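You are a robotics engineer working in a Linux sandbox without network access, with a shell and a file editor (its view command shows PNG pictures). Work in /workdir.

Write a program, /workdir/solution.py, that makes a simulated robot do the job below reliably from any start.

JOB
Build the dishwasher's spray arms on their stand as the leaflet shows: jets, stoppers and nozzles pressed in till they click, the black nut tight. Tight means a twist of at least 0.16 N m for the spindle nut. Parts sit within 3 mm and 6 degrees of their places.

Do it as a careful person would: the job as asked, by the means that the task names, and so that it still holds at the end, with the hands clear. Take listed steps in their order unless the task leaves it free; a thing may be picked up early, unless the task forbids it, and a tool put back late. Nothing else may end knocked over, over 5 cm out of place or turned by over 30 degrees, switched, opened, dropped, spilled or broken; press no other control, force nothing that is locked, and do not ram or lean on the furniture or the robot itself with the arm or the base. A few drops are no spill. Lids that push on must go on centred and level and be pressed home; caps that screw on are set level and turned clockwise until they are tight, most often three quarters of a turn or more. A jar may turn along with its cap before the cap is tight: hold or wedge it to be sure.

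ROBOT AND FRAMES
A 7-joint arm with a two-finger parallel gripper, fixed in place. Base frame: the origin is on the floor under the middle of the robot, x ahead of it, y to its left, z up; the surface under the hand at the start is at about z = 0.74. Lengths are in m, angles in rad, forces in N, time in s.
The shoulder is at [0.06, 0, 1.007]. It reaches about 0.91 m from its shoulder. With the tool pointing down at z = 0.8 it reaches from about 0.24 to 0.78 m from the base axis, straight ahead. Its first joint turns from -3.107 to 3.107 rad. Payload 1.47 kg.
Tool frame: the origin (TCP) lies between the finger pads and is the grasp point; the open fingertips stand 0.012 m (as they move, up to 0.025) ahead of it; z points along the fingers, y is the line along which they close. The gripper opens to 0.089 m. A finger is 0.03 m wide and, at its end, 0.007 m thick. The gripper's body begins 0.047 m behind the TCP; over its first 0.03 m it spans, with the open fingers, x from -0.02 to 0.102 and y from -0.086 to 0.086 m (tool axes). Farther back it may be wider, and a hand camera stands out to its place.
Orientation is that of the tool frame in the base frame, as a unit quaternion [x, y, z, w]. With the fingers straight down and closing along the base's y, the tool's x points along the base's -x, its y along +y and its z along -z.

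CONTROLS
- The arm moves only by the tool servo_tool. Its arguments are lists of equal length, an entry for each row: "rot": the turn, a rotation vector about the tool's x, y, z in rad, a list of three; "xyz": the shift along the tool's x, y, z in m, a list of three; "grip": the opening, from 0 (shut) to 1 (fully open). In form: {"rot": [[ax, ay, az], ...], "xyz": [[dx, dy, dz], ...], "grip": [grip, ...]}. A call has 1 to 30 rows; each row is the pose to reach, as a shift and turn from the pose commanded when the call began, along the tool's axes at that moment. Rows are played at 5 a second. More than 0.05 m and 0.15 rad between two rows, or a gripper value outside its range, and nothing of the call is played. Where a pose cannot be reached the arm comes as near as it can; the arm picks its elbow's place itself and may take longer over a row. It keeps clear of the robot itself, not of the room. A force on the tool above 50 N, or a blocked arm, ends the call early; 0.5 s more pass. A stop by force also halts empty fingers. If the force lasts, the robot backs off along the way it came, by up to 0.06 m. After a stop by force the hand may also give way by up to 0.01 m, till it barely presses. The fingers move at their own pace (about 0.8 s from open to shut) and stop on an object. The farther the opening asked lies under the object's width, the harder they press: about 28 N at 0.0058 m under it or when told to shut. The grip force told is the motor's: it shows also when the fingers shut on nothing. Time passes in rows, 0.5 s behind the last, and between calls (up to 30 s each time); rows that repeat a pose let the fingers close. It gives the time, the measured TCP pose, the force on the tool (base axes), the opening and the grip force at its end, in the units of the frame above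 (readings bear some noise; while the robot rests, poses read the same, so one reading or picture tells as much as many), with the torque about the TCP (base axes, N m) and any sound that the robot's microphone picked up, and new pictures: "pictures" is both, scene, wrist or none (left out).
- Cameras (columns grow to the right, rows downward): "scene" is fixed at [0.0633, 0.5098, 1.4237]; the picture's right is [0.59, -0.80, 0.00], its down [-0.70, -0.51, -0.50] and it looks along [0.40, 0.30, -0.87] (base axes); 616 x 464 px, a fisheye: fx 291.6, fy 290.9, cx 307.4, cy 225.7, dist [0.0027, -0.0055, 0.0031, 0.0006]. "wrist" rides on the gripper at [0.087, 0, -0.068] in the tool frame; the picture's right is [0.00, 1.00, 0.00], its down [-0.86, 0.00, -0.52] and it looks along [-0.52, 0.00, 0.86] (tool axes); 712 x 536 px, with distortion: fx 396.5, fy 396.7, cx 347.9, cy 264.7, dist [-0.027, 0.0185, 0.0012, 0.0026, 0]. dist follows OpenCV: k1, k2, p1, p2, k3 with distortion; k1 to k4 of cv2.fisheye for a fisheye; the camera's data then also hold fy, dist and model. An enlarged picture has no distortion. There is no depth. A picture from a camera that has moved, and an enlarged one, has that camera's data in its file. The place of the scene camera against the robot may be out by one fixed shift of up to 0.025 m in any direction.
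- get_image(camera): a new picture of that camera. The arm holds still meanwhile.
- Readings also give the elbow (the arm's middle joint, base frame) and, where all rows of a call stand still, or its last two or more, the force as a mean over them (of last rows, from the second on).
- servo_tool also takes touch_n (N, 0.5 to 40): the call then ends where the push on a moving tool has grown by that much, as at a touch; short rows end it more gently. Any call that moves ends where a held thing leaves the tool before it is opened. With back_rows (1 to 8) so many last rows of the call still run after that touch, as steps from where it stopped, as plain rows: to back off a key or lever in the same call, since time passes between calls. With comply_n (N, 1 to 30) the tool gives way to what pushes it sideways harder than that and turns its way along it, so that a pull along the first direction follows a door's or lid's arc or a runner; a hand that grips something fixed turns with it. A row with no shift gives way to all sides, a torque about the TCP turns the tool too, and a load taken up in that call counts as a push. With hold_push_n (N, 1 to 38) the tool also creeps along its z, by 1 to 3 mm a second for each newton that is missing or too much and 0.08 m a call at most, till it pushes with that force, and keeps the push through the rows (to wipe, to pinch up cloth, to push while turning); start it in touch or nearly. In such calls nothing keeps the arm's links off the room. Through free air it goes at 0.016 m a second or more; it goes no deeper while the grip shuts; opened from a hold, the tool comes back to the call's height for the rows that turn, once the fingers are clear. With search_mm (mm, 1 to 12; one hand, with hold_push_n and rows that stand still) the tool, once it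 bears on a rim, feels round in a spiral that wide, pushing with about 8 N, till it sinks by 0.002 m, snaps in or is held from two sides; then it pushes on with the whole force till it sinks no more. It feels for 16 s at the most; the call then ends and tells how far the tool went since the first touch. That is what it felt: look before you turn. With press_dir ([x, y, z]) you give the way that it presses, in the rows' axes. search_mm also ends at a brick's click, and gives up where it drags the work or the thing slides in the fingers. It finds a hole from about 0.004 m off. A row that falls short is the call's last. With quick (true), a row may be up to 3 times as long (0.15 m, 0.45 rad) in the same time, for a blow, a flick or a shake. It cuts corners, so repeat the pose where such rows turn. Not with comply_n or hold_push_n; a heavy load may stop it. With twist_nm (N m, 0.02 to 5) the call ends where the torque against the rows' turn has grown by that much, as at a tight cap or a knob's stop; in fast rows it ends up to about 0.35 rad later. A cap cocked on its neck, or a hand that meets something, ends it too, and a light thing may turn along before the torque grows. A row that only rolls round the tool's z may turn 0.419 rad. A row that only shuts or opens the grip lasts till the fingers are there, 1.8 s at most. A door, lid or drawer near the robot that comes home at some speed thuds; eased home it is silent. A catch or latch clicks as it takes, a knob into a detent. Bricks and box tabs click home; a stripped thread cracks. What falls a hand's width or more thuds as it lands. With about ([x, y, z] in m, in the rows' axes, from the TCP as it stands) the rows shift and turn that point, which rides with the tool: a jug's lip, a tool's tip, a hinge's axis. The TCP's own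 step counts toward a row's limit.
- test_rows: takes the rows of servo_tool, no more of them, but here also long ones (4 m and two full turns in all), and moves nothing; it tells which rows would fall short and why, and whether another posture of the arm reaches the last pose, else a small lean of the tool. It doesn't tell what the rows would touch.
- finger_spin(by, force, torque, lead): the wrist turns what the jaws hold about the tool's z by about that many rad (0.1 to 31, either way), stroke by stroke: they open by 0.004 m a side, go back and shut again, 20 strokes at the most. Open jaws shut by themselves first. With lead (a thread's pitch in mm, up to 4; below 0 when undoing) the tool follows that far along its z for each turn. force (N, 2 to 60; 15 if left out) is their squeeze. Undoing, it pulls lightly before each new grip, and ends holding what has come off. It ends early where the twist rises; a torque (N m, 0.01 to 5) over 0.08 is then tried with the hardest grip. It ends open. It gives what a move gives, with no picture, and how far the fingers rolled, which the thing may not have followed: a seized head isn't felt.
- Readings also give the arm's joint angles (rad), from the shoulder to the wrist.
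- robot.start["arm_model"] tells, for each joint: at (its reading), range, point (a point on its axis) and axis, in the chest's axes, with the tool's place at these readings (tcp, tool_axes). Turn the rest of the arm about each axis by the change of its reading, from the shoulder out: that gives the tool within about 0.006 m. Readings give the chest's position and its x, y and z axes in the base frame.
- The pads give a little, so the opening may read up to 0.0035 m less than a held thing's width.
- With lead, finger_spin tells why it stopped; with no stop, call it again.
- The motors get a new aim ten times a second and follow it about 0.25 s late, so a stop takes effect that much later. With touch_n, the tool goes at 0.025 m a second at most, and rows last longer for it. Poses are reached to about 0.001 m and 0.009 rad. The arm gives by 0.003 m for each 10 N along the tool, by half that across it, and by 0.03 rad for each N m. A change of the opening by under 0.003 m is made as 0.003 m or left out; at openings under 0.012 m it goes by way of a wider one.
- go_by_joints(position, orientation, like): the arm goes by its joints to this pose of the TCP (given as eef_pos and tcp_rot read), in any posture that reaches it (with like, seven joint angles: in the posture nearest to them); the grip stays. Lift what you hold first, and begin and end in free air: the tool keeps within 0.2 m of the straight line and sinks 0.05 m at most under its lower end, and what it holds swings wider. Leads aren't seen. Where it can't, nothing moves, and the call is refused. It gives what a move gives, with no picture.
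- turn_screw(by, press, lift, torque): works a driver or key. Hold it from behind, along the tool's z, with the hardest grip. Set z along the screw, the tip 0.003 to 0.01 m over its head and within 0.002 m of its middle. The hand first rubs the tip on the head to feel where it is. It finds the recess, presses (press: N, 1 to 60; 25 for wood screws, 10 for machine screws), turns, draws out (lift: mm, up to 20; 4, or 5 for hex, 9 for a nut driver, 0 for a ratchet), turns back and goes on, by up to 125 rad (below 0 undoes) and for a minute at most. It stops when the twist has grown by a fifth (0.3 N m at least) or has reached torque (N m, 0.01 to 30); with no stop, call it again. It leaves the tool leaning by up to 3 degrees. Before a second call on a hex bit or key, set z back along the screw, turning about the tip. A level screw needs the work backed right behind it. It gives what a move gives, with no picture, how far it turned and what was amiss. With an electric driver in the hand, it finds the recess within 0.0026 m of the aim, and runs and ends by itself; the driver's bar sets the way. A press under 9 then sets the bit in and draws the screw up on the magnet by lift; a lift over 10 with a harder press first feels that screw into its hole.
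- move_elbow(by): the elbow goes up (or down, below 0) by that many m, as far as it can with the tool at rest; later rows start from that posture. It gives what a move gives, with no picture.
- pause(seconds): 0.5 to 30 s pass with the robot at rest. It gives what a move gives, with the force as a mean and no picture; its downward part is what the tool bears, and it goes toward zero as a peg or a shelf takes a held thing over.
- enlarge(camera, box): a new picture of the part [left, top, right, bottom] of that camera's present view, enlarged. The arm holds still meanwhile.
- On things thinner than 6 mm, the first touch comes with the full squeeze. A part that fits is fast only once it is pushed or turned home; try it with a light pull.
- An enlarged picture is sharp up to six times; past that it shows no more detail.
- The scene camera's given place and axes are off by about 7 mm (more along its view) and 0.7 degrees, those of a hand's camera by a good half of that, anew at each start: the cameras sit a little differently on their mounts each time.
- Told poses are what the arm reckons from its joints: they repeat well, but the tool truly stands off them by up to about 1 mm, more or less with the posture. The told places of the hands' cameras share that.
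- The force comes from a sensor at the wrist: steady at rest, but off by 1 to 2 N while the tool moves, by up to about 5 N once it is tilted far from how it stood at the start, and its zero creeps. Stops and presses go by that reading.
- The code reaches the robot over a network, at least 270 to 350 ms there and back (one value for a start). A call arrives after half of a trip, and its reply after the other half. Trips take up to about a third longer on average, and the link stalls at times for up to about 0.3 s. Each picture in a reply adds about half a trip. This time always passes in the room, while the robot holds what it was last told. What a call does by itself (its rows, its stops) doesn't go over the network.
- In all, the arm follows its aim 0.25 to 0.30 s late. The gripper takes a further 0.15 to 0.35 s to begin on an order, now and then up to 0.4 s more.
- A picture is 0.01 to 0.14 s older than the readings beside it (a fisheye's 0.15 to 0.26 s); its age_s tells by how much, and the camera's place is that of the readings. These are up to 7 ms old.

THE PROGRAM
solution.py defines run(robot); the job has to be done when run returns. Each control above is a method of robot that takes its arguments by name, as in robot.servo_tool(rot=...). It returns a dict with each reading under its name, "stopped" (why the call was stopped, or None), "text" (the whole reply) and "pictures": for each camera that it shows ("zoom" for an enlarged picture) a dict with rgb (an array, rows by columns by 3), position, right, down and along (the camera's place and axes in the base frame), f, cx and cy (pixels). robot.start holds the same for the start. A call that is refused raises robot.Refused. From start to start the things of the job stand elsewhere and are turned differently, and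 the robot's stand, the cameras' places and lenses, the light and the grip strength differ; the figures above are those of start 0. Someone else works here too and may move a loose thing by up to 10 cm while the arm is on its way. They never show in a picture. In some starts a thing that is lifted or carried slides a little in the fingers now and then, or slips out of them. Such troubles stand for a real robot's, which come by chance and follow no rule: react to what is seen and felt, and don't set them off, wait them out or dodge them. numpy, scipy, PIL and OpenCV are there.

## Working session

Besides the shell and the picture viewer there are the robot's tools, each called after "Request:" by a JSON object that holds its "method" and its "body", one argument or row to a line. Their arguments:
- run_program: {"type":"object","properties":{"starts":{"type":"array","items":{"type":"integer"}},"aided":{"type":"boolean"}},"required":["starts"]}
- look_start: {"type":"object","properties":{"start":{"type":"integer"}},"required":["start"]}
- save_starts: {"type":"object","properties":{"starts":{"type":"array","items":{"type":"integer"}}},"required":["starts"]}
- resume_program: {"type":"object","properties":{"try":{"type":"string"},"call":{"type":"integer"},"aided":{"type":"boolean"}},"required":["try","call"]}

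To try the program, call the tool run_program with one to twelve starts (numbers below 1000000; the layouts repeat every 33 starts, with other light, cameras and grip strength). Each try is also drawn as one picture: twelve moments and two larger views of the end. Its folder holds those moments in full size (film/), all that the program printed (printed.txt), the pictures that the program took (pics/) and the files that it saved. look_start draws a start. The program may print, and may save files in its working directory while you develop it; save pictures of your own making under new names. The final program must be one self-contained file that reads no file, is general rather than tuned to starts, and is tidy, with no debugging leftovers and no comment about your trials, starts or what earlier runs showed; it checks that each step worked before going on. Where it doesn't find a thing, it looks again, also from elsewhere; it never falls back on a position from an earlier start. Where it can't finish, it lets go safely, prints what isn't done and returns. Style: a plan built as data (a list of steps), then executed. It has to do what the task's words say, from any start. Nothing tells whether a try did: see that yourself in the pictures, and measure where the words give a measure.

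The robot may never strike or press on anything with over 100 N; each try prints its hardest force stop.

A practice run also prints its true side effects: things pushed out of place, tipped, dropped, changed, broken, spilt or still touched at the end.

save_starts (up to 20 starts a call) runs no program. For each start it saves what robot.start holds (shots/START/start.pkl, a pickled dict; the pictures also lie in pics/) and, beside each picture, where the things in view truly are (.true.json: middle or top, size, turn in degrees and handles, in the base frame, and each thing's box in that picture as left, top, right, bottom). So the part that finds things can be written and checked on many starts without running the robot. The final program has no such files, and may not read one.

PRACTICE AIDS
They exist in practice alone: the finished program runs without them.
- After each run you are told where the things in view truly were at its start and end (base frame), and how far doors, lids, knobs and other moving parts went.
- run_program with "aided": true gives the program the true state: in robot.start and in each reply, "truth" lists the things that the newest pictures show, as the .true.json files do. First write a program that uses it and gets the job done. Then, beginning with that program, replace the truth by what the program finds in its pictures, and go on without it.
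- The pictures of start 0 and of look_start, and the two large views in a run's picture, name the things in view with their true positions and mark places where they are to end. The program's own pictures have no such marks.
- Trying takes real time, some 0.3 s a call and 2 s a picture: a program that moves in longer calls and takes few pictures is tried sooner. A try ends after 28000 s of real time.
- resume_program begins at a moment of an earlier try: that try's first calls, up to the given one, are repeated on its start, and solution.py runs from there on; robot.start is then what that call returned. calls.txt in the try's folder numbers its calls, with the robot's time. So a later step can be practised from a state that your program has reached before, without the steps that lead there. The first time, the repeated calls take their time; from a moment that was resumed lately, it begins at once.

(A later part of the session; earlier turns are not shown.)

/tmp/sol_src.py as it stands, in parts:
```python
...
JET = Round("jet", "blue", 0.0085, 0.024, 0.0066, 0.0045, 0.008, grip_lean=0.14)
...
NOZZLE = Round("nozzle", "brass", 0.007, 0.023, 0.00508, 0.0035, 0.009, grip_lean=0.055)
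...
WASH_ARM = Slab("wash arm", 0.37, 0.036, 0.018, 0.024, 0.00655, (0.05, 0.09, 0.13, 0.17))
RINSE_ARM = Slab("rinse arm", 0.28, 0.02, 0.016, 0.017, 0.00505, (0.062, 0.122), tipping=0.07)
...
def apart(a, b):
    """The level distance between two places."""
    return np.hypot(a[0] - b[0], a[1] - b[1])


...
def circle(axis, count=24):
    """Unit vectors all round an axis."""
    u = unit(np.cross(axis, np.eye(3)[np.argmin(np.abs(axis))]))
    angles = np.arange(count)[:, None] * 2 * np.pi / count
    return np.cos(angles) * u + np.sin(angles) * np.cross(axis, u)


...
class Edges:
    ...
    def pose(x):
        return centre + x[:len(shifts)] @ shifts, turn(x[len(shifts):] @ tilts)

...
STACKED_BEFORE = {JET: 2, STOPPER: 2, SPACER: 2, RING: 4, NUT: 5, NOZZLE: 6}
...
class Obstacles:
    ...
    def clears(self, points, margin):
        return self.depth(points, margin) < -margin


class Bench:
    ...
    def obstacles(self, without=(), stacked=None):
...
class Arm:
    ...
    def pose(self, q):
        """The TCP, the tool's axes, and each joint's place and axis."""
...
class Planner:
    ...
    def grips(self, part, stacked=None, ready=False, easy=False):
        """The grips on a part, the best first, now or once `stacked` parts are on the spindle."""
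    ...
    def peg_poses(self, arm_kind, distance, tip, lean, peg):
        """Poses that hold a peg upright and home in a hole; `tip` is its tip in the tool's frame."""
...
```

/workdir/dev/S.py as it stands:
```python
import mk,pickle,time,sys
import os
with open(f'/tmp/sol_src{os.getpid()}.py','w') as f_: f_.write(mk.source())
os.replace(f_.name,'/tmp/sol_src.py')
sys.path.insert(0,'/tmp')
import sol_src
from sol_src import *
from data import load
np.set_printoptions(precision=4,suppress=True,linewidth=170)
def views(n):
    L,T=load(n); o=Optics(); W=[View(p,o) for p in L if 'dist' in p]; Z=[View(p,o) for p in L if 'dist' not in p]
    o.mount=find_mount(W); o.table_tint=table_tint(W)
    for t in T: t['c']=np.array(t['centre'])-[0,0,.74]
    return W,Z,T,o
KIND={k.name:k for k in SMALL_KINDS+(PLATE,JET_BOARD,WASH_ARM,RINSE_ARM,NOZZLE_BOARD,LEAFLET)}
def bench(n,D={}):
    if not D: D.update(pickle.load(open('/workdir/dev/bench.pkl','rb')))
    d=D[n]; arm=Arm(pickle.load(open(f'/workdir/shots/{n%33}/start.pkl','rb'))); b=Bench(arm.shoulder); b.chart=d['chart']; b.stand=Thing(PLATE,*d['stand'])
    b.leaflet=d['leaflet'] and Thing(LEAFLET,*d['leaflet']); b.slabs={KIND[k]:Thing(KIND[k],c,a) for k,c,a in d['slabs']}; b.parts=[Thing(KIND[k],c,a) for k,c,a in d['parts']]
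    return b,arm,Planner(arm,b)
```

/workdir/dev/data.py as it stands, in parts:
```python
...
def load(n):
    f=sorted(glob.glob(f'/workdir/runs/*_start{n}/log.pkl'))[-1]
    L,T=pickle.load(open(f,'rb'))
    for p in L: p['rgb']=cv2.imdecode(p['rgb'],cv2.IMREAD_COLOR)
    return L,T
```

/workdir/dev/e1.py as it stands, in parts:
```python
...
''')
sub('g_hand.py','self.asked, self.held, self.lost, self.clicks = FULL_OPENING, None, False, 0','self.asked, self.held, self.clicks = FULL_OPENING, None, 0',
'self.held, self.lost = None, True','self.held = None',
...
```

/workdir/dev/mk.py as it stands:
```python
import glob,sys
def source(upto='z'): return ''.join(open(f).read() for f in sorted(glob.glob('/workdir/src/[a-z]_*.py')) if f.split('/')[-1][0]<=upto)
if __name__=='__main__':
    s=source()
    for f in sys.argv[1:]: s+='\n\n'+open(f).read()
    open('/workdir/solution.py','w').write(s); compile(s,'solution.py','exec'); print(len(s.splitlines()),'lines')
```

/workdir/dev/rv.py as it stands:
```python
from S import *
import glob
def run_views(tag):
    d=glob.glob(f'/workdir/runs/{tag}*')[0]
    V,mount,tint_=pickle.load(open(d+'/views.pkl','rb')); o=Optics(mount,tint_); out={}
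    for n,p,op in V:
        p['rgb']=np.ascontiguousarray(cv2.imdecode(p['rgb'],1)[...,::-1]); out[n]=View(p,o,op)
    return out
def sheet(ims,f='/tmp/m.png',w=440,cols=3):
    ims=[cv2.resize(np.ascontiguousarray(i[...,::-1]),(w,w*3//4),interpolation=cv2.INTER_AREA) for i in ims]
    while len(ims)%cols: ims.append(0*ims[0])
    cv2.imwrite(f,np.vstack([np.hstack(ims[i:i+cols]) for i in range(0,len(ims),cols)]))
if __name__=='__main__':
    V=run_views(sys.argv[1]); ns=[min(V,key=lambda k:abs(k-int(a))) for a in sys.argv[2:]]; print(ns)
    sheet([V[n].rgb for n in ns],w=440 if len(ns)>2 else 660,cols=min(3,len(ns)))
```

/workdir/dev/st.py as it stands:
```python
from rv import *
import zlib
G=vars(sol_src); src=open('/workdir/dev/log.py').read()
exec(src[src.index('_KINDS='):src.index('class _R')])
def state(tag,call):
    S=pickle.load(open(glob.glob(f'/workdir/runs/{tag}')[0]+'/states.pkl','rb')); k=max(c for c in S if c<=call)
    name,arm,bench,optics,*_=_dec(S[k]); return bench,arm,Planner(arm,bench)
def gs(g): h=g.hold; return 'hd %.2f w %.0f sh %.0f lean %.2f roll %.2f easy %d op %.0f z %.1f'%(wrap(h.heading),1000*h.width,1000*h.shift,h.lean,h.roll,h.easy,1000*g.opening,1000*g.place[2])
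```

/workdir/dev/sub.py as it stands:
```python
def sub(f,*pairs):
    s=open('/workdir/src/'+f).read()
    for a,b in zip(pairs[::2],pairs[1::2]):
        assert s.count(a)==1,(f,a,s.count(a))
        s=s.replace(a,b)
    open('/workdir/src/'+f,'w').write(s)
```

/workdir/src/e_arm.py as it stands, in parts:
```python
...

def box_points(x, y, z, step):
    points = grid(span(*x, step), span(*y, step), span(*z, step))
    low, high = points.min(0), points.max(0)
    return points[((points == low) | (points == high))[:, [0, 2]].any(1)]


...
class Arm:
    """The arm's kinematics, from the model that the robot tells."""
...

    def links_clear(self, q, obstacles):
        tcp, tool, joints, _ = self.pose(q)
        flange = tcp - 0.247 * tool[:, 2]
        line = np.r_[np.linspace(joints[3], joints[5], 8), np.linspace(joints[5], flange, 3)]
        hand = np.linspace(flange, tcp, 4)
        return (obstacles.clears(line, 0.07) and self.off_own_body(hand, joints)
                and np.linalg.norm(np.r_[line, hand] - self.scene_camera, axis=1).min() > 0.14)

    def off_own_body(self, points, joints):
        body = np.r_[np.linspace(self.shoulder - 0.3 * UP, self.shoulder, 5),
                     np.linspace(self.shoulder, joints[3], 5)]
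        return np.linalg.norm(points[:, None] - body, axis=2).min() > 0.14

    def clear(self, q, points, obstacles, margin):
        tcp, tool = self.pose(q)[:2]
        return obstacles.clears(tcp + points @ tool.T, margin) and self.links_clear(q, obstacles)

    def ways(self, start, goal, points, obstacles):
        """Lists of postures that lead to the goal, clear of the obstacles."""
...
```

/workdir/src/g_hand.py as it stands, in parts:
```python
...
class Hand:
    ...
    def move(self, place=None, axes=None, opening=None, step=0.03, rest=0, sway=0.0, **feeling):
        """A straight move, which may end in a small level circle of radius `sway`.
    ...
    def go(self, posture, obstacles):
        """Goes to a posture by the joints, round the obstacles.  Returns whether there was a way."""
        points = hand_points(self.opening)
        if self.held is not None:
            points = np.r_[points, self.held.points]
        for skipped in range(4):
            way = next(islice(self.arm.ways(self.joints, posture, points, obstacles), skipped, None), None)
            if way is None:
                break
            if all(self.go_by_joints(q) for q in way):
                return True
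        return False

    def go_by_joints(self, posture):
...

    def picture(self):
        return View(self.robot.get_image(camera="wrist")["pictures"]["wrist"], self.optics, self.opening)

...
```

View /workdir/runs/037_start69/film.png

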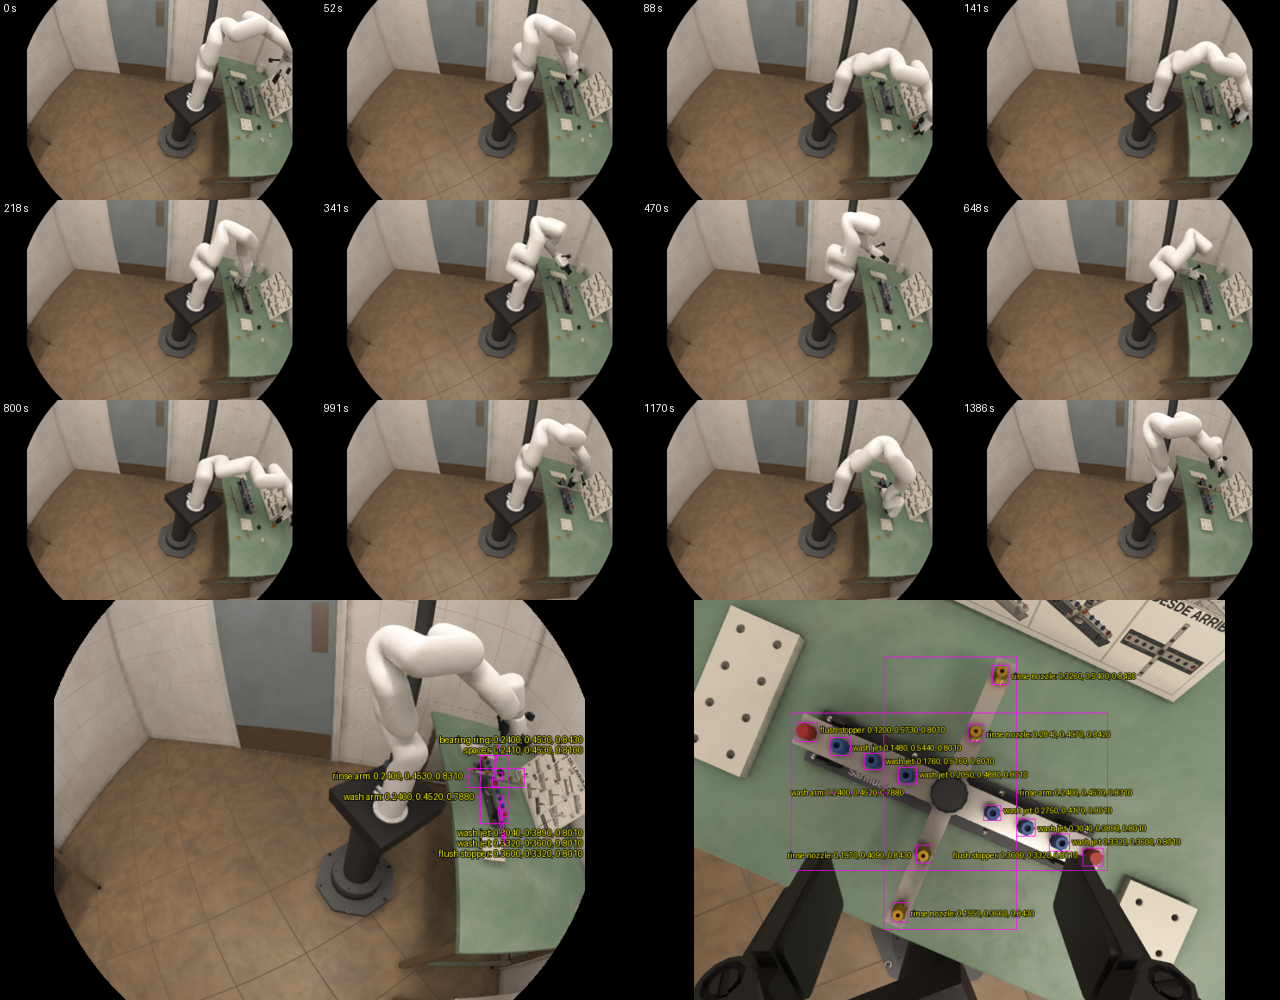

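```bash
cd /workdir; python3 -c "
import cv2,numpy as np,glob
fs=sorted(glob.glob('runs/037_start69/film/*'))
a=[cv2.imread(fs[i]) for i in (2,7)]
print(a[0].shape)
cv2.imwrite('/tmp/m.png',np.hstack([cv2.resize(x[:330,200:616],None,fx=1.7,fy=1.7) for x in a]))
"; ls shots | tr '\n' ' '; ls shots/36 shots/36/pics; cat shots/36/pics/*scene.json; python3 -c "
import json,glob
for f in glob.glob('/workdir/shots/36/pics/*scene.true.json'): print([ (t.get('name'),t.get('middle') or t.get('top')) for t in json.load(open(f))][:40] if isinstance(json.load(open(f)),list) else list(json.load(open(f)).keys()))"
```

```text
(400, 640, 3)
0 1 10 11 12 13 14 15 16 17 18 19 2 20 21 22 23 24 25 26 27 28 29 3 30 31 32 4 5 6 7 8 9 ls: cannot access 'shots/36': No such file or directory
ls: cannot access 'shots/36/pics': No such file or directory
cat: 'shots/36/pics/*scene.json': No such file or directory
```

View /tmp/m.png

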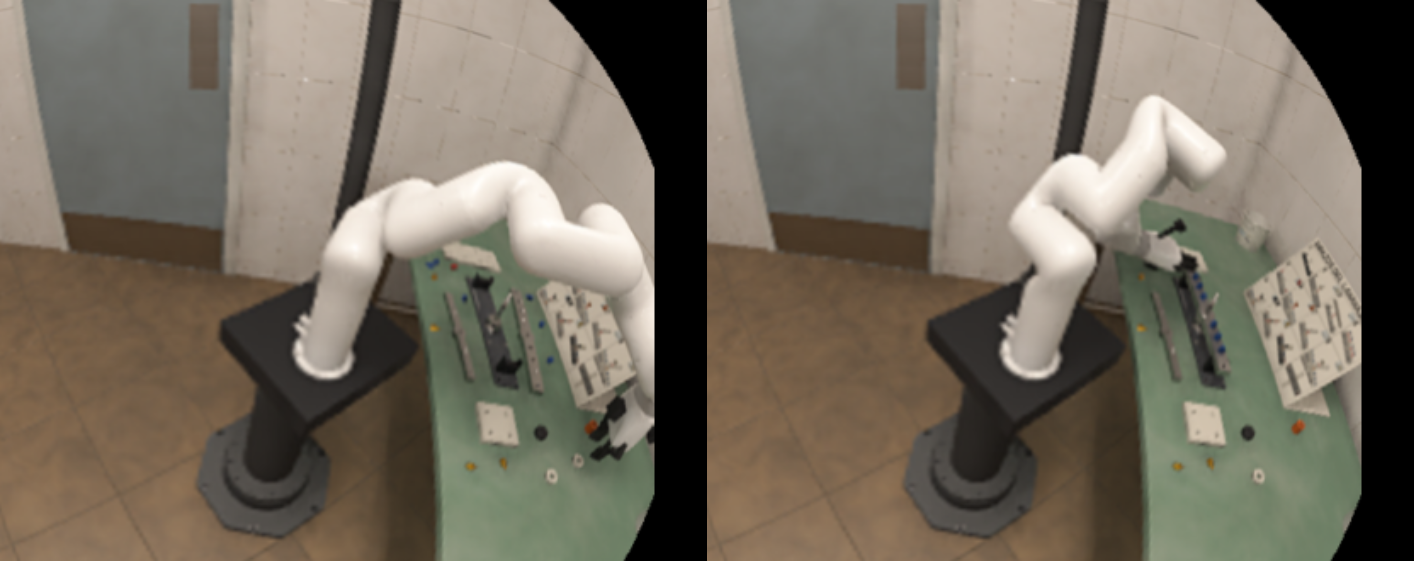

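```bash
cd /workdir; ls shots/3 shots/3/pics; python3 - <<'E'
import cv2,numpy as np,glob,json,pickle
ims=[]
for n in range(33):
    s=pickle.load(open(f'shots/{n}/start.pkl','rb')); p=s['pictures']['scene']
    print(n,np.round(p['position'],2),np.round(p['along'],2), list(s['pictures']))
    if n in (0,2,3,11,10,25): 
        im=p['rgb'][...,::-1].copy(); im=cv2.resize(im,(616,464)); cv2.putText(im,str(n),(10,30),0,1,(0,255,255),2); ims.append(im)
cv2.imwrite('/tmp/m.png',np.vstack([np.hstack(ims[:3]),np.hstack(ims[3:])]))
E
```

```text
shots/3:
pics
start.pkl

shots/3/pics:
000_scene.json
000_scene.png
000_scene.true.json
000_wrist.json
000_wrist.png
000_wrist.true.json
0 [0.06 0.51 1.42] [ 0.4   0.3  -0.87] ['scene', 'wrist']
1 [ 0.07 -0.47  1.29] [ 0.52  0.85 -0.09] ['scene', 'wrist']
2 [ 0.38 -0.48  1.27] [-0.53  0.45 -0.72] ['scene', 'wrist']
3 [0.38 0.48 1.44] [-0.55 -0.67 -0.51] ['scene', 'wrist']
4 [ 0.41 -0.49  1.43] [ 0.43  0.4  -0.81] ['scene', 'wrist']
5 [0.38 0.63 1.28] [-0.63 -0.6  -0.49] ['scene', 'wrist']
6 [0.05 0.48 1.26] [ 0.02 -0.54 -0.84] ['scene', 'wrist']
7 [ 0.39 -0.47  1.44] [-0.29  0.92 -0.26] ['scene', 'wrist']
8 [ 0.24 -0.48  1.43] [ 0.46  0.45 -0.77] ['scene', 'wrist']
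9 [ 0.06 -0.64  1.27] [ 0.41  0.16 -0.9 ] ['scene', 'wrist']
10 [0.08 0.49 1.44] [ 0.91 -0.17 -0.37] ['scene', 'wrist']
11 [0.07 0.65 1.27] [ 0.59 -0.01 -0.81] ['scene', 'wrist']
12 [ 0.42 -0.62  1.44] [ 0.5   0.8  -0.34] ['scene', 'wrist']
13 [ 0.21 -0.47  1.44] [-0.39  0.76 -0.52] ['scene', 'wrist']
14 [0.23 0.5  1.26] [ 0.36  0.09 -0.93] ['scene', 'wrist']
15 [ 0.42 -0.49  1.27] [ 0.66  0.4  -0.64] ['scene', 'wrist']
16 [0.41 0.47 1.29] [ 0.42 -0.88 -0.2 ] ['scene', 'wrist']
17 [0.23 0.65 1.26] [ 0.25  0.02 -0.97] ['scene', 'wrist']
18 [ 0.39 -0.47  1.3 ] [-0.37  0.92  0.12] ['scene', 'wrist']
19 [0.24 0.65 1.42] [ 0.53 -0.15 -0.83] ['scene', 'wrist']
20 [ 0.4  -0.47  1.29] [-0.06  0.97 -0.22] ['scene', 'wrist']
21 [ 0.24 -0.47  1.29] [ 0.47  0.87 -0.14] ['scene', 'wrist']
22 [0.39 0.49 1.42] [-0.27 -0.43 -0.86] ['scene', 'wrist']
23 [ 0.39 -0.62  1.29] [-0.18  0.98 -0.12] ['scene', 'wrist']
24 [0.4  0.48 1.42] [-0.13 -0.45 -0.88] ['scene', 'wrist']
25 [ 0.07 -0.48  1.29] [ 0.75  0.64 -0.19] ['scene', 'wrist']
26 [ 0.42 -0.63  1.44] [ 0.58  0.59 -0.55] ['scene', 'wrist']
27 [0.24 0.65 1.27] [ 0.58 -0.08 -0.81] ['scene', 'wrist']
28 [0.21 0.63 1.43] [-0.42 -0.63 -0.66] ['scene', 'wrist']
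29 [0.41 0.62 1.28] [ 0.17 -0.95 -0.28] ['scene', 'wrist']
30 [0.06 0.64 1.26] [ 0.33 -0.3  -0.9 ] ['scene', 'wrist']
31 [0.22 0.63 1.27] [ 0.08 -0.7  -0.71] ['scene', 'wrist']
32 [ 0.25 -0.49  1.44] [ 0.82  0.36 -0.45] ['scene', 'wrist']
```

View /tmp/m.png

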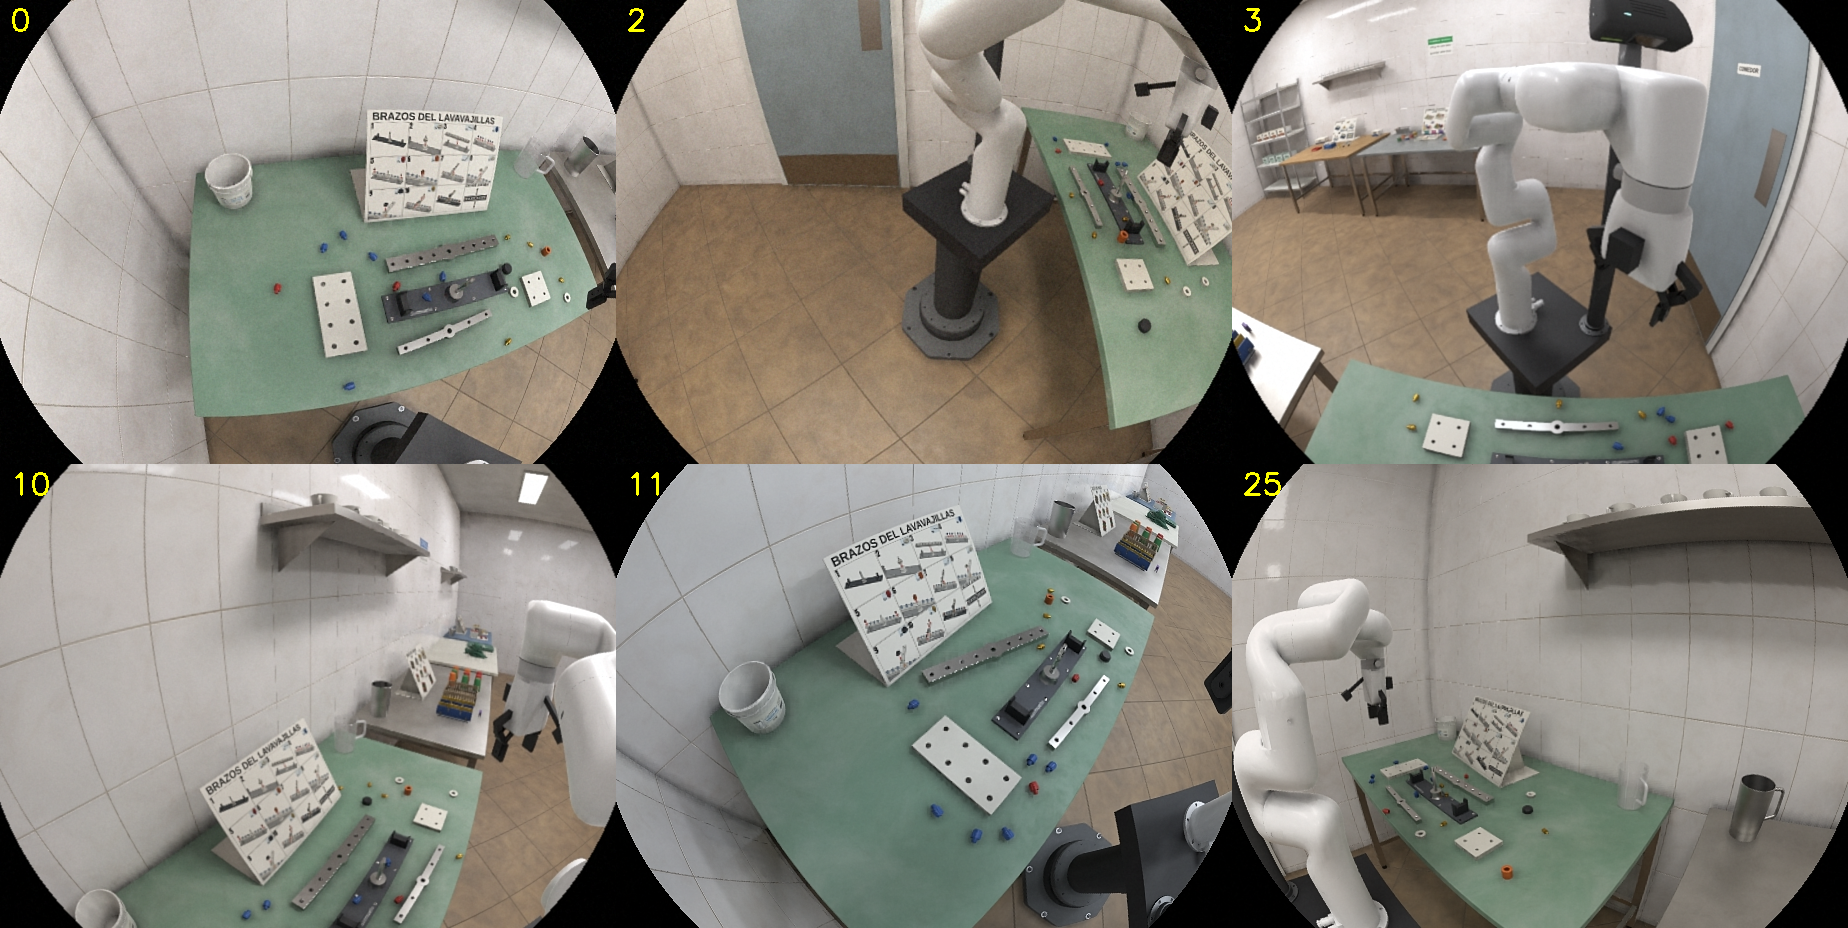

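```bash
cd /workdir; python3 - <<'E'
import cv2,numpy as np,glob,json,pickle
ims=[]
for n in (3,5,28,22,6,13):
    s=pickle.load(open(f'shots/{n}/start.pkl','rb')); p=s['pictures']['scene']
    im=p['rgb'][...,::-1].copy(); print(n,im.shape)
    R=np.array([p['right'],p['down'],p['along']]); C=np.array(p['position'])
    def pr(X):
        x=(np.array(X,float)-C)@R.T
        K=np.array([[p['f'],0,p['cx']],[0,p['fy'],p['cy']],[0,0,1]])
        return cv2.fisheye.projectPoints(x.reshape(-1,1,3),np.zeros(3),np.zeros(3),K,np.array(p['dist'],float))[0].reshape(-1,2)
    for xy,c in (((-0.1,0.2),(0,0,255)),((0.06,0),(0,255,0))):
        for u in pr([[*xy,z] for z in np.arange(0.74,1.8,0.1)]): cv2.circle(im,tuple(int(v) for v in u),2,c,-1)
    im=cv2.resize(im,(616,464)); cv2.putText(im,str(n),(10,30),0,1,(0,255,255),2); ims.append(im)
cv2.imwrite('/tmp/m.png',np.vstack([np.hstack(ims[:3]),np.hstack(ims[3:])]))
E
```

```text
3 (464, 616, 3)
5 (464, 616, 3)
28 (464, 616, 3)
22 (464, 616, 3)
6 (464, 616, 3)
13 (464, 616, 3)
```

View /tmp/m.png

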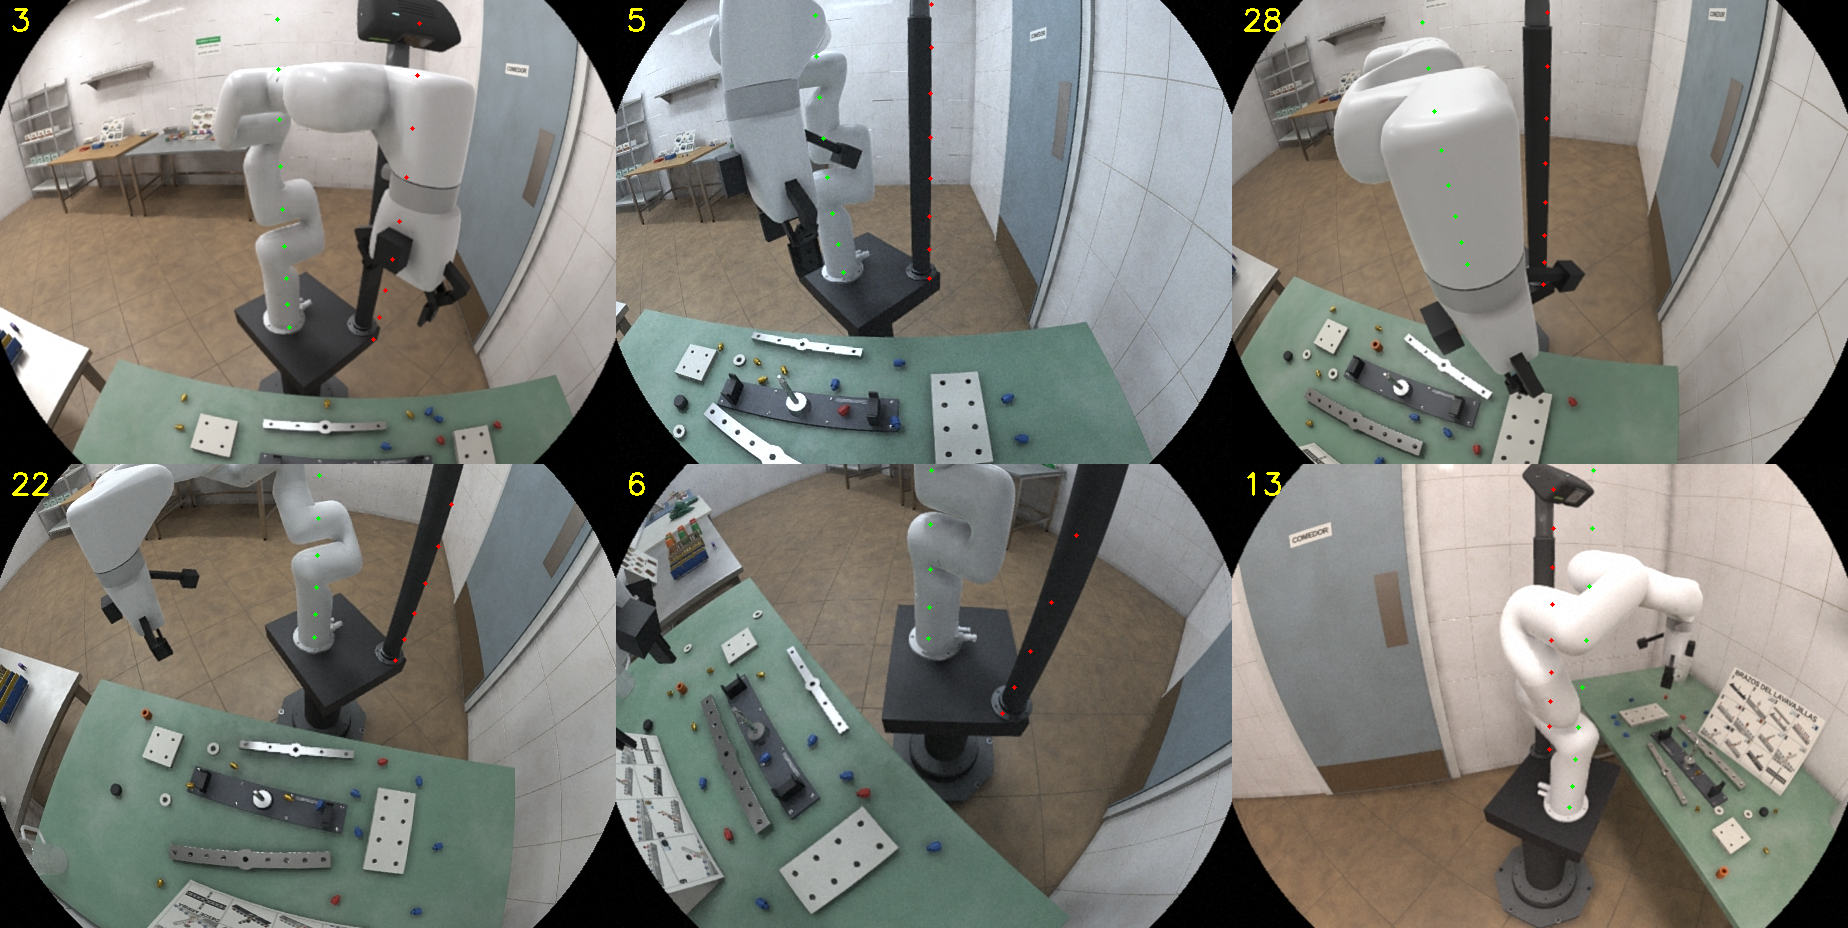

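```bash
cd /workdir/dev; export OMP_NUM_THREADS=1; cat > t2.py <<'E'
from st import *
import re
np.set_printoptions(precision=3,suppress=True,linewidth=200)
M=np.array([-0.11,0.17])
def info(arm,q):
    tcp,tool,joints,spins=arm.pose(q)
    corner=joints[4]+((joints[3]-joints[4])@spins[4])*spins[4]
    flange=tcp-0.247*tool[:,2]
    l1=np.r_[np.linspace(joints[3],joints[5],8),np.linspace(joints[5],flange,3)]
    l2=np.r_[np.linspace(joints[3],corner,3),np.linspace(corner,joints[5],8),np.linspace(joints[5],flange,3)]
    return np.hypot(*(l1[:,:2]-M).T).min(),np.hypot(*(l2[:,:2]-M).T).min()
for tag in ('037_start69','036_start2','036_start25','036_start10','037_start82'):
    b,arm,pl=state(tag,0); out=[]
    for l in open(f'/workdir/runs/{tag}/log.txt'):
        if 'REFUSED' in l:
            try: a,c=[np.array(x.split(),float) for x in re.findall(r'\[(.*?)\]',l)]
            except Exception: continue
            out.append((int(l.split()[0]),*info(arm,a),*info(arm,c),min(info(arm,a+s*(c-a))[1] for s in np.linspace(0,1,9))))
    print(tag); print(np.array(out)[::2] if len(out)>20 else np.array(out))
print(arm.pose(arm.zero)[2])
E
python3 t2.py
```

```text
037_start69
[[128.      0.152   0.154   0.084   0.084   0.084]
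 [130.      0.11    0.111   0.084   0.084   0.084]
 [148.      0.085   0.086   0.081   0.078   0.078]
 [148.      0.085   0.086   0.084   0.084   0.083]
 [196.      0.125   0.126   0.077   0.077   0.077]
 [197.      0.123   0.123   0.078   0.077   0.077]
 [198.      0.102   0.104   0.075   0.076   0.076]
 [199.      0.099   0.101   0.075   0.075   0.075]
 [200.      0.092   0.092   0.085   0.084   0.084]
 [201.      0.087   0.088   0.085   0.084   0.084]
 [201.      0.087   0.088   0.085   0.086   0.086]
 [202.      0.089   0.086   0.073   0.073   0.073]
 [269.      0.097   0.097   0.075   0.075   0.075]
 [270.      0.096   0.096   0.076   0.075   0.075]
 [270.      0.096   0.096   0.085   0.084   0.084]
 [271.      0.092   0.093   0.07    0.07    0.07 ]
 [272.      0.086   0.087   0.082   0.082   0.082]
 [273.      0.087   0.083   0.084   0.084   0.083]
 [292.      0.105   0.115   0.082   0.081   0.081]
 [365.      0.094   0.092   0.083   0.083   0.083]
 [366.      0.094   0.094   0.076   0.075   0.075]
 [366.      0.094   0.094   0.081   0.08    0.08 ]
 [367.      0.094   0.093   0.068   0.068   0.068]
 [367.      0.094   0.093   0.079   0.079   0.079]
 [368.      0.093   0.094   0.063   0.063   0.063]]
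036_start2
[[290.      0.12    0.12    0.084   0.084   0.084]
 [371.      0.134   0.135   0.078   0.077   0.077]
 [372.      0.105   0.106   0.078   0.077   0.077]
 [373.      0.104   0.104   0.078   0.077   0.077]
 [373.      0.104   0.104   0.078   0.077   0.077]
 [373.      0.104   0.104   0.081   0.082   0.082]
 [374.      0.092   0.092   0.081   0.082   0.082]
 [375.      0.088   0.088   0.081   0.082   0.082]
 [375.      0.088   0.088   0.081   0.082   0.082]
 [375.      0.088   0.088   0.078   0.078   0.078]
 [375.      0.088   0.088   0.084   0.083   0.083]
 [376.      0.087   0.085   0.078   0.078   0.078]
 [376.      0.087   0.085   0.076   0.075   0.075]
 [687.      0.244   0.244   0.218   0.218   0.218]]
036_start25
[[471.      0.41    0.41    0.276   0.276   0.276]
 [471.      0.41    0.41    0.359   0.339   0.339]]
036_start10
[[0.    0.199 0.199 0.081 0.069 0.069]]
037_start82
[]
[[ 0.06  -0.     0.267]
 [ 0.06  -0.     0.267]
 [ 0.07  -0.014  0.56 ]
 [ 0.099 -0.058  0.557]
 [ 0.296 -0.347  0.591]
 [ 0.296 -0.347  0.591]
 [ 0.339 -0.41   0.494]]
```

```bash
cd /workdir/dev; export OMP_NUM_THREADS=1; python3 - <<'E'
from sub import sub
sub('e_arm.py','''def box_points(x, y, z, step):''','''MAST, MAST_GAP = np.array([-0.11, 0.17]), 0.085     # the robot's mast, and how near a link's middle can come


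def box_points(x, y, z, step):''',
'''    def links_clear(self, q, obstacles):''','''    def links_clear(self, q, obstacles, margin=0.022):''',
'''        return (obstacles.clears(line, 0.07) and self.off_own_body(hand, joints)
''','''        return (obstacles.clears(line, 0.07) and self.off_own_body(hand, joints)
                and np.linalg.norm(np.r_[line, hand][:, :2] - MAST, axis=1).min() > MAST_GAP + margin
''',
'''and self.links_clear(q, obstacles)

    def ways''','''and self.links_clear(q, obstacles, margin)

    def ways''')
sub('g_hand.py','''            if all(self.go_by_joints(q) for q in way):''','''            if all(self.go_by_joints(q) or self.go_by_rows(q) for q in way):''',
'''    def picture(self):''','''    def go_by_rows(self, posture):
        """Leads the tool along the same way, leaving the elbow to the arm.  Returns whether it got there."""
        start = self.joints
        for q in np.linspace(start, posture, 2 + int(np.abs(posture - start).max() / 0.25))[1:]:
            self.move(*self.arm.pose(q)[:2])
            if np.abs(self.joints - q).max() > 0.3:
                return False
        self.rest_force = self.force
        return True

    def picture(self):''')
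E
sed -n 1,12p ../src/e_arm.py; python3 mk.py log.py; cat > t2.py <<'E'
from st import *
import pickle
for n in range(33):
    s=pickle.load(open(f'/workdir/shots/{n}/start.pkl','rb')); arm=Arm(s); q=np.array(s['joint angles'])
    tcp,tool,joints,_=arm.pose(q); line=np.linspace(joints[3],joints[5],8)
    print(n,round(np.linalg.norm(line[:,:2]-MAST,axis=1).min(),3),end='; ')
print()
for tag,call in (('037_start69',128),('036_start2',290)):
    b,arm,pl=state(tag,call)
    for kind,peg in ((WASH_ARM,JET),(RINSE_ARM,NOZZLE)):
        b.stacked=2 if kind is WASH_ARM else 6
        lean=np.pi/2-peg.grip_lean
        tip=np.array([-0.015-0.003-peg.stem_length,0,0.02])
        print(tag,kind.name,[len(pl.peg_poses(kind,s*d,tip,lean,peg)) for d in kind.holes for s in (-1,1)])
E
python3 t2.py
```

```text
# ---------------------------------------------------------------------------------------------
# The arm: its shape, its postures and its ways
# ---------------------------------------------------------------------------------------------


MAST, MAST_GAP = np.array([-0.11, 0.17]), 0.085     # the robot's mast, and how near a link's middle can come


def box_points(x, y, z, step):
    points = grid(span(*x, step), span(*y, step), span(*z, step))
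2226 lines
0 0.322; 1 0.192; 2 0.37; 3 0.19; 4 0.241; 5 0.236; 6 0.238; 7 0.394; 8 0.243; 9 0.397; 10 0.199; 11 0.207; 12 0.395; 13 0.231; 14 0.391; 15 0.319; 16 0.154; 17 0.202; 18 0.226; 19 0.228; 20 0.247; 21 0.276; 22 0.391; 23 0.433; 24 0.202; 25 0.238; 26 0.394; 27 0.22; 28 0.202; 29 0.239; 30 0.243; 31 0.227; 32 0.229; 
037_start69 wash arm [18, 12, 27, 17, 28, 18, 24, 16]
037_start69 rinse arm [22, 10, 26, 16]
036_start2 wash arm [4, 3, 20, 10, 23, 12, 25, 15]
036_start2 rinse arm [25, 10, 19, 18]
```

```bash
cd /workdir; grep -v "mv \[" runs/037_start67/log.txt | cut -c1-190 | sed -n 1,70p
```

```text
0 STEP find the stand and the parts 0s
17  survey ['jet board', 'wash arm', 'rinse arm', 'nozzle board'] True 0 {'jet': 6, 'stopper': 2, 'nozzle': 4, 'spacer': 1, 'bearing ring': 2, 'spindle nut': 1}
20   rim 21.0 [589.9   0.1  30. ] [-1.2 -1.8  0. ]
23   rim 21.0 [589.9   0.1  30. ] [-0.9 -0.3  0. ]
28   rim 21.0 [589.9   0.1  30. ] [-0.6 -0.5  0. ]
28  stand [589.   -0.7   4. ] -90.1310282792666 mount [-0.0035  0.0047 -0.0003  0.0008 -0.0035 -0.0012]
28 STEP clear the stand 51s
34   refit jet [618.1  68.5  16.2] [-0.5 -0.3  0. ] 0.05 [0.95]
40   refit jet [617.6  68.2  16.2] [ 1.1 -1.4  0. ] 0.01 [0.94]
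41  grip jet [618.7  66.9  16.2] [-0.79  0.61  0.  ] ready True lean -0.14 roll 0.0 shift -0.015 op 0.027 easy w 17.0
51  put jet [440.  240.    8.2]
51 STEP put the bearing ring on the spindle 88s
55   rim 15.6 [ 527.  -160.3    9. ] [0.1 0.1 0. ]
55   refit bearing ring [ 527.1 -160.3    4.5] [0. 0. 0.] 0.0 [0.98]
58   rim 15.6 [ 526.1 -160.1    9. ] [0.5 0.  0. ]
58   refit bearing ring [ 527.2 -160.3    4.5] [-0.6  0.2  0. ] 0.0 [0.84]
59  grip bearing ring [ 526.6 -160.1    4.5] [0. 0. 1.] ready True lean 0.0 roll 0.0 shift 0.0 op 0.042 easy w 32.0
64   held 15.6 [ 0.   0.  16.4] [ 1.4  0.  -1.4] [-0.005  0.002 -0.   ]
70   lower -2.1
74   rim 15.6 [589.   -0.7  39. ] [1.5 1.1 0. ]
74 STEP clear the stand 128s
77 STEP put the wash arm on the spindle 138s
82   rim 6.6 [702.6  51.4  18. ] [-0.5 -2.   0. ]
82   refit wash arm [702.6  51.4   9. ] [-0.5 -2.   0. ] 0.0 []
83  grip wash arm [702.1  49.4   9. ] [-0.07  1.    0.  ] ready True lean 0.0 roll 0.0 shift -0.04 op 0.046 easy w 36.0
89   held 6.6 [-40.   0.   7.] [-3.3  0.3  3.1] [-0.014  0.007  0.   ]
95   lower 0.7
98 STEP press a jet into the wash arm at -0.050 m 180s
102   refit jet [531.3 216.4   8.2] [-0.1 -0.2  0. ] -0.03 [0.97]
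105   refit jet [531.2 216.2   8.2] [-0.5  1.2  0. ] 0.0 [0.95]
106  grip jet [530.7 217.4   8.2] [ 0.76 -0.65  0.  ] ready True lean -0.14 roll 0.0 shift -0.015 op 0.027 easy w 17.0
112   rim 6.6 [589.1  49.3  57. ] [0.4 1.1 0. ]
114   rim 6.6 [589.4  50.5  57. ] [-0.1  0.3  0. ]
114   held 6.6 [-1.9  0.  20.1] [-4.4  0.3  3.8] [ 0.007 -0.008  0.21 ]
129   held 6.6 [-5.1  0.3 22.7] [-0.7 -0.1  1. ] [-0.002  0.01   0.023]
129   depth 7.8
146    servo_tool snap 
148   TOPPRESS
148 STEP press a jet into the wash arm at +0.050 m 269s
152   refit jet [442.2 237.7   8.2] [-0.2 -0.2  0. ] -0.01 [0.95]
155   refit jet [442.  237.5   8.2] [-1.  -0.5  0. ] -0.03 [0.93]
156  grip jet [441.1 236.9   8.2] [0.86 0.51 0.  ] ready True lean -0.14 roll 0.0 shift -0.015 op 0.027 easy w 17.0
162   rim 6.6 [588.8 -50.7  57. ] [0.9 0.1 0. ]
164   rim 6.6 [589.8 -50.6  57. ] [ 0.4 -0.3  0. ]
164   held 6.6 [-1.9  0.  20.1] [ 0.9  0.  -1.3] [0.001 0.    0.005]
172    servo_tool snap 
177 STEP press a jet into the wash arm at -0.090 m 320s
182   refit jet [557.8 406.3   8.2] [-0.  -0.4  0. ] 0.01 [0.97]
186   refit jet [557.8 405.9   8.2] [1.8 0.2 0. ] 0.01 [0.94]
187  grip jet [559.6 406.1   8.2] [-0.97 -0.23  0.  ] ready True lean -0.14 roll 0.0 shift -0.015 op 0.027 easy w 17.0
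195   rim 6.6 [589.2  89.3  57. ] [1.  0.6 0. ]
197   rim 6.6 [590.1  90.   57. ] [-0.7 -0.6  0. ]
197   held 6.6 [-1.9  0.  20.1] [ 0.5  0.1 -1. ] [0.001 0.001 0.009]
206    servo_tool snap 
211 STEP press a jet into the wash arm at +0.090 m 379s
216   refit jet [530.1  42.8   8.2] [-0.2 -0.2  0. ] -0.0 [0.97]
220   refit jet [529.9  42.5   8.2] [ 1.5 -0.4  0. ] 0.0 [0.94]
221  grip jet [531.3  42.2   8.2] [0.33 0.94 0.  ] ready False lean 0.0 roll 0.0 shift -0.009 op 0.034 easy w 24.0
232  put jet [700.   80.    8.2]
236   refit jet [700.1  80.9   8.2] [-0.2 -0.2  0. ] -0.0 [0.97]
239   refit jet [700.   80.7   8.2] [0.3 1.2 0. ] -0.01 [0.95]
240  grip jet [700.3  81.8   8.2] [ 0.12 -0.99  0.  ] ready True lean -0.14 roll 0.0 shift -0.015 op 0.027 easy w 17.0
250   rim 6.6 [588.8 -90.7  57. ] [ 1.  -0.2  0. ]
252   rim 6.6 [589.7 -90.9  57. ] [ 0.4 -0.1  0. ]
252   held 6.6 [-1.9  0.  20.1] [-1.1  0.1 -1.3] [0.005 0.003 0.045]
261    servo_tool snap 
266 STEP press a jet into the wash arm at -0.130 m 474s
273   refit jet [837.  240.9   8.2] [-0.3 -0.2  0. ] 0.0 [0.97]
276   refit jet [836.7 240.7   8.2] [-0.4 -0.3  0. ] 0.02 [0.96]
277  grip jet [836.2 240.4   8.2] [-0.88  0.48  0.  ] ready False lean 0.8 roll 0.0 shift -0.01 op 0.027 easy w 17.0
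```

```bash
cd /workdir/dev; export OMP_NUM_THREADS=1; cat > t2.py <<'E'
from st import *
np.set_printoptions(precision=3,suppress=True,linewidth=200)
for call in (28,74,98):
    b,arm,pl=state('037_start67',call)
    for p in b.parts:
        if apart(p.centre,b.stand.centre)<0.07:
            g0=next(pl.grips(p),None); g1=next(pl.grips(p,STACKED_BEFORE[p.kind]),None)
            print(call,p.kind.name,p.centre,p.axis,'\n   now',g0 and gs(g0),'\n   later',g1 and gs(g1))
E
python3 t2.py
```

```text
28 nozzle [ 0.622 -0.004  0.015] [0.75  0.661 0.   ] 
   now hd -2.72 w 18 sh 9 lean 0.00 roll 0.00 easy 0 op 28 z 34.5 
   later None
74 nozzle [0.627 0.002 0.007] [0.719 0.695 0.   ] 
   now hd -2.97 w 21 sh 12 lean 0.00 roll -0.16 easy 0 op 25 z 29.4 
   later None
98 nozzle [ 0.624 -0.004  0.007] [0.726 0.687 0.   ] 
   now None 
   later None
```

```bash
cd /workdir/dev; export OMP_NUM_THREADS=1; python3 - <<'E'
import json,glob
for n in range(33):
    ts={}
    for f in glob.glob(f'/workdir/shots/{n}/pics/*.true.json'):
        d=json.load(open(f)); d=d if isinstance(d,list) else d.get('things',d)
        for t in d: ts[str(t.get('name'))+str(t.get('middle') or t.get('top'))]=t
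    if n==1:
        for t in ts.values():
            if 'nozzle' in t['name'] or 'stand' in t['name']: print({k:v for k,v in t.items() if k!='box'})
E
python3 rv.py 037_start67 20 23 28 31 77; sed -n 1,30p rv.py
```

```text
{'name': 'rinse nozzle', 'centre': [0.447, -0.16, 0.747], 'size': [0.014, 0.014, 0.023], 'yaw': 151.0, 'tilt': 90, 'foot_top_z': [0.74, 0.754]}
{'name': 'nozzle board', 'centre': [0.535, -0.3, 0.747], 'size': [0.094, 0.094, 0.014], 'yaw': -90.0, 'tilt': 0, 'foot_top_z': [0.74, 0.754]}
[20, 23, 28, 31, 77]
from S import *
import glob
def run_views(tag):
    d=glob.glob(f'/workdir/runs/{tag}*')[0]
    V,mount,tint_=pickle.load(open(d+'/views.pkl','rb')); o=Optics(mount,tint_); out={}
    for n,p,op in V:
        p['rgb']=np.ascontiguousarray(cv2.imdecode(p['rgb'],1)[...,::-1]); out[n]=View(p,o,op)
    return out
def sheet(ims,f='/tmp/m.png',w=440,cols=3):
    ims=[cv2.resize(np.ascontiguousarray(i[...,::-1]),(w,w*3//4),interpolation=cv2.INTER_AREA) for i in ims]
    while len(ims)%cols: ims.append(0*ims[0])
    cv2.imwrite(f,np.vstack([np.hstack(ims[i:i+cols]) for i in range(0,len(ims),cols)]))
if __name__=='__main__':
    V=run_views(sys.argv[1]); ns=[min(V,key=lambda k:abs(k-int(a))) for a in sys.argv[2:]]; print(ns)
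    sheet([V[n].rgb for n in ns],w=440 if len(ns)>2 else 660,cols=min(3,len(ns)))
```

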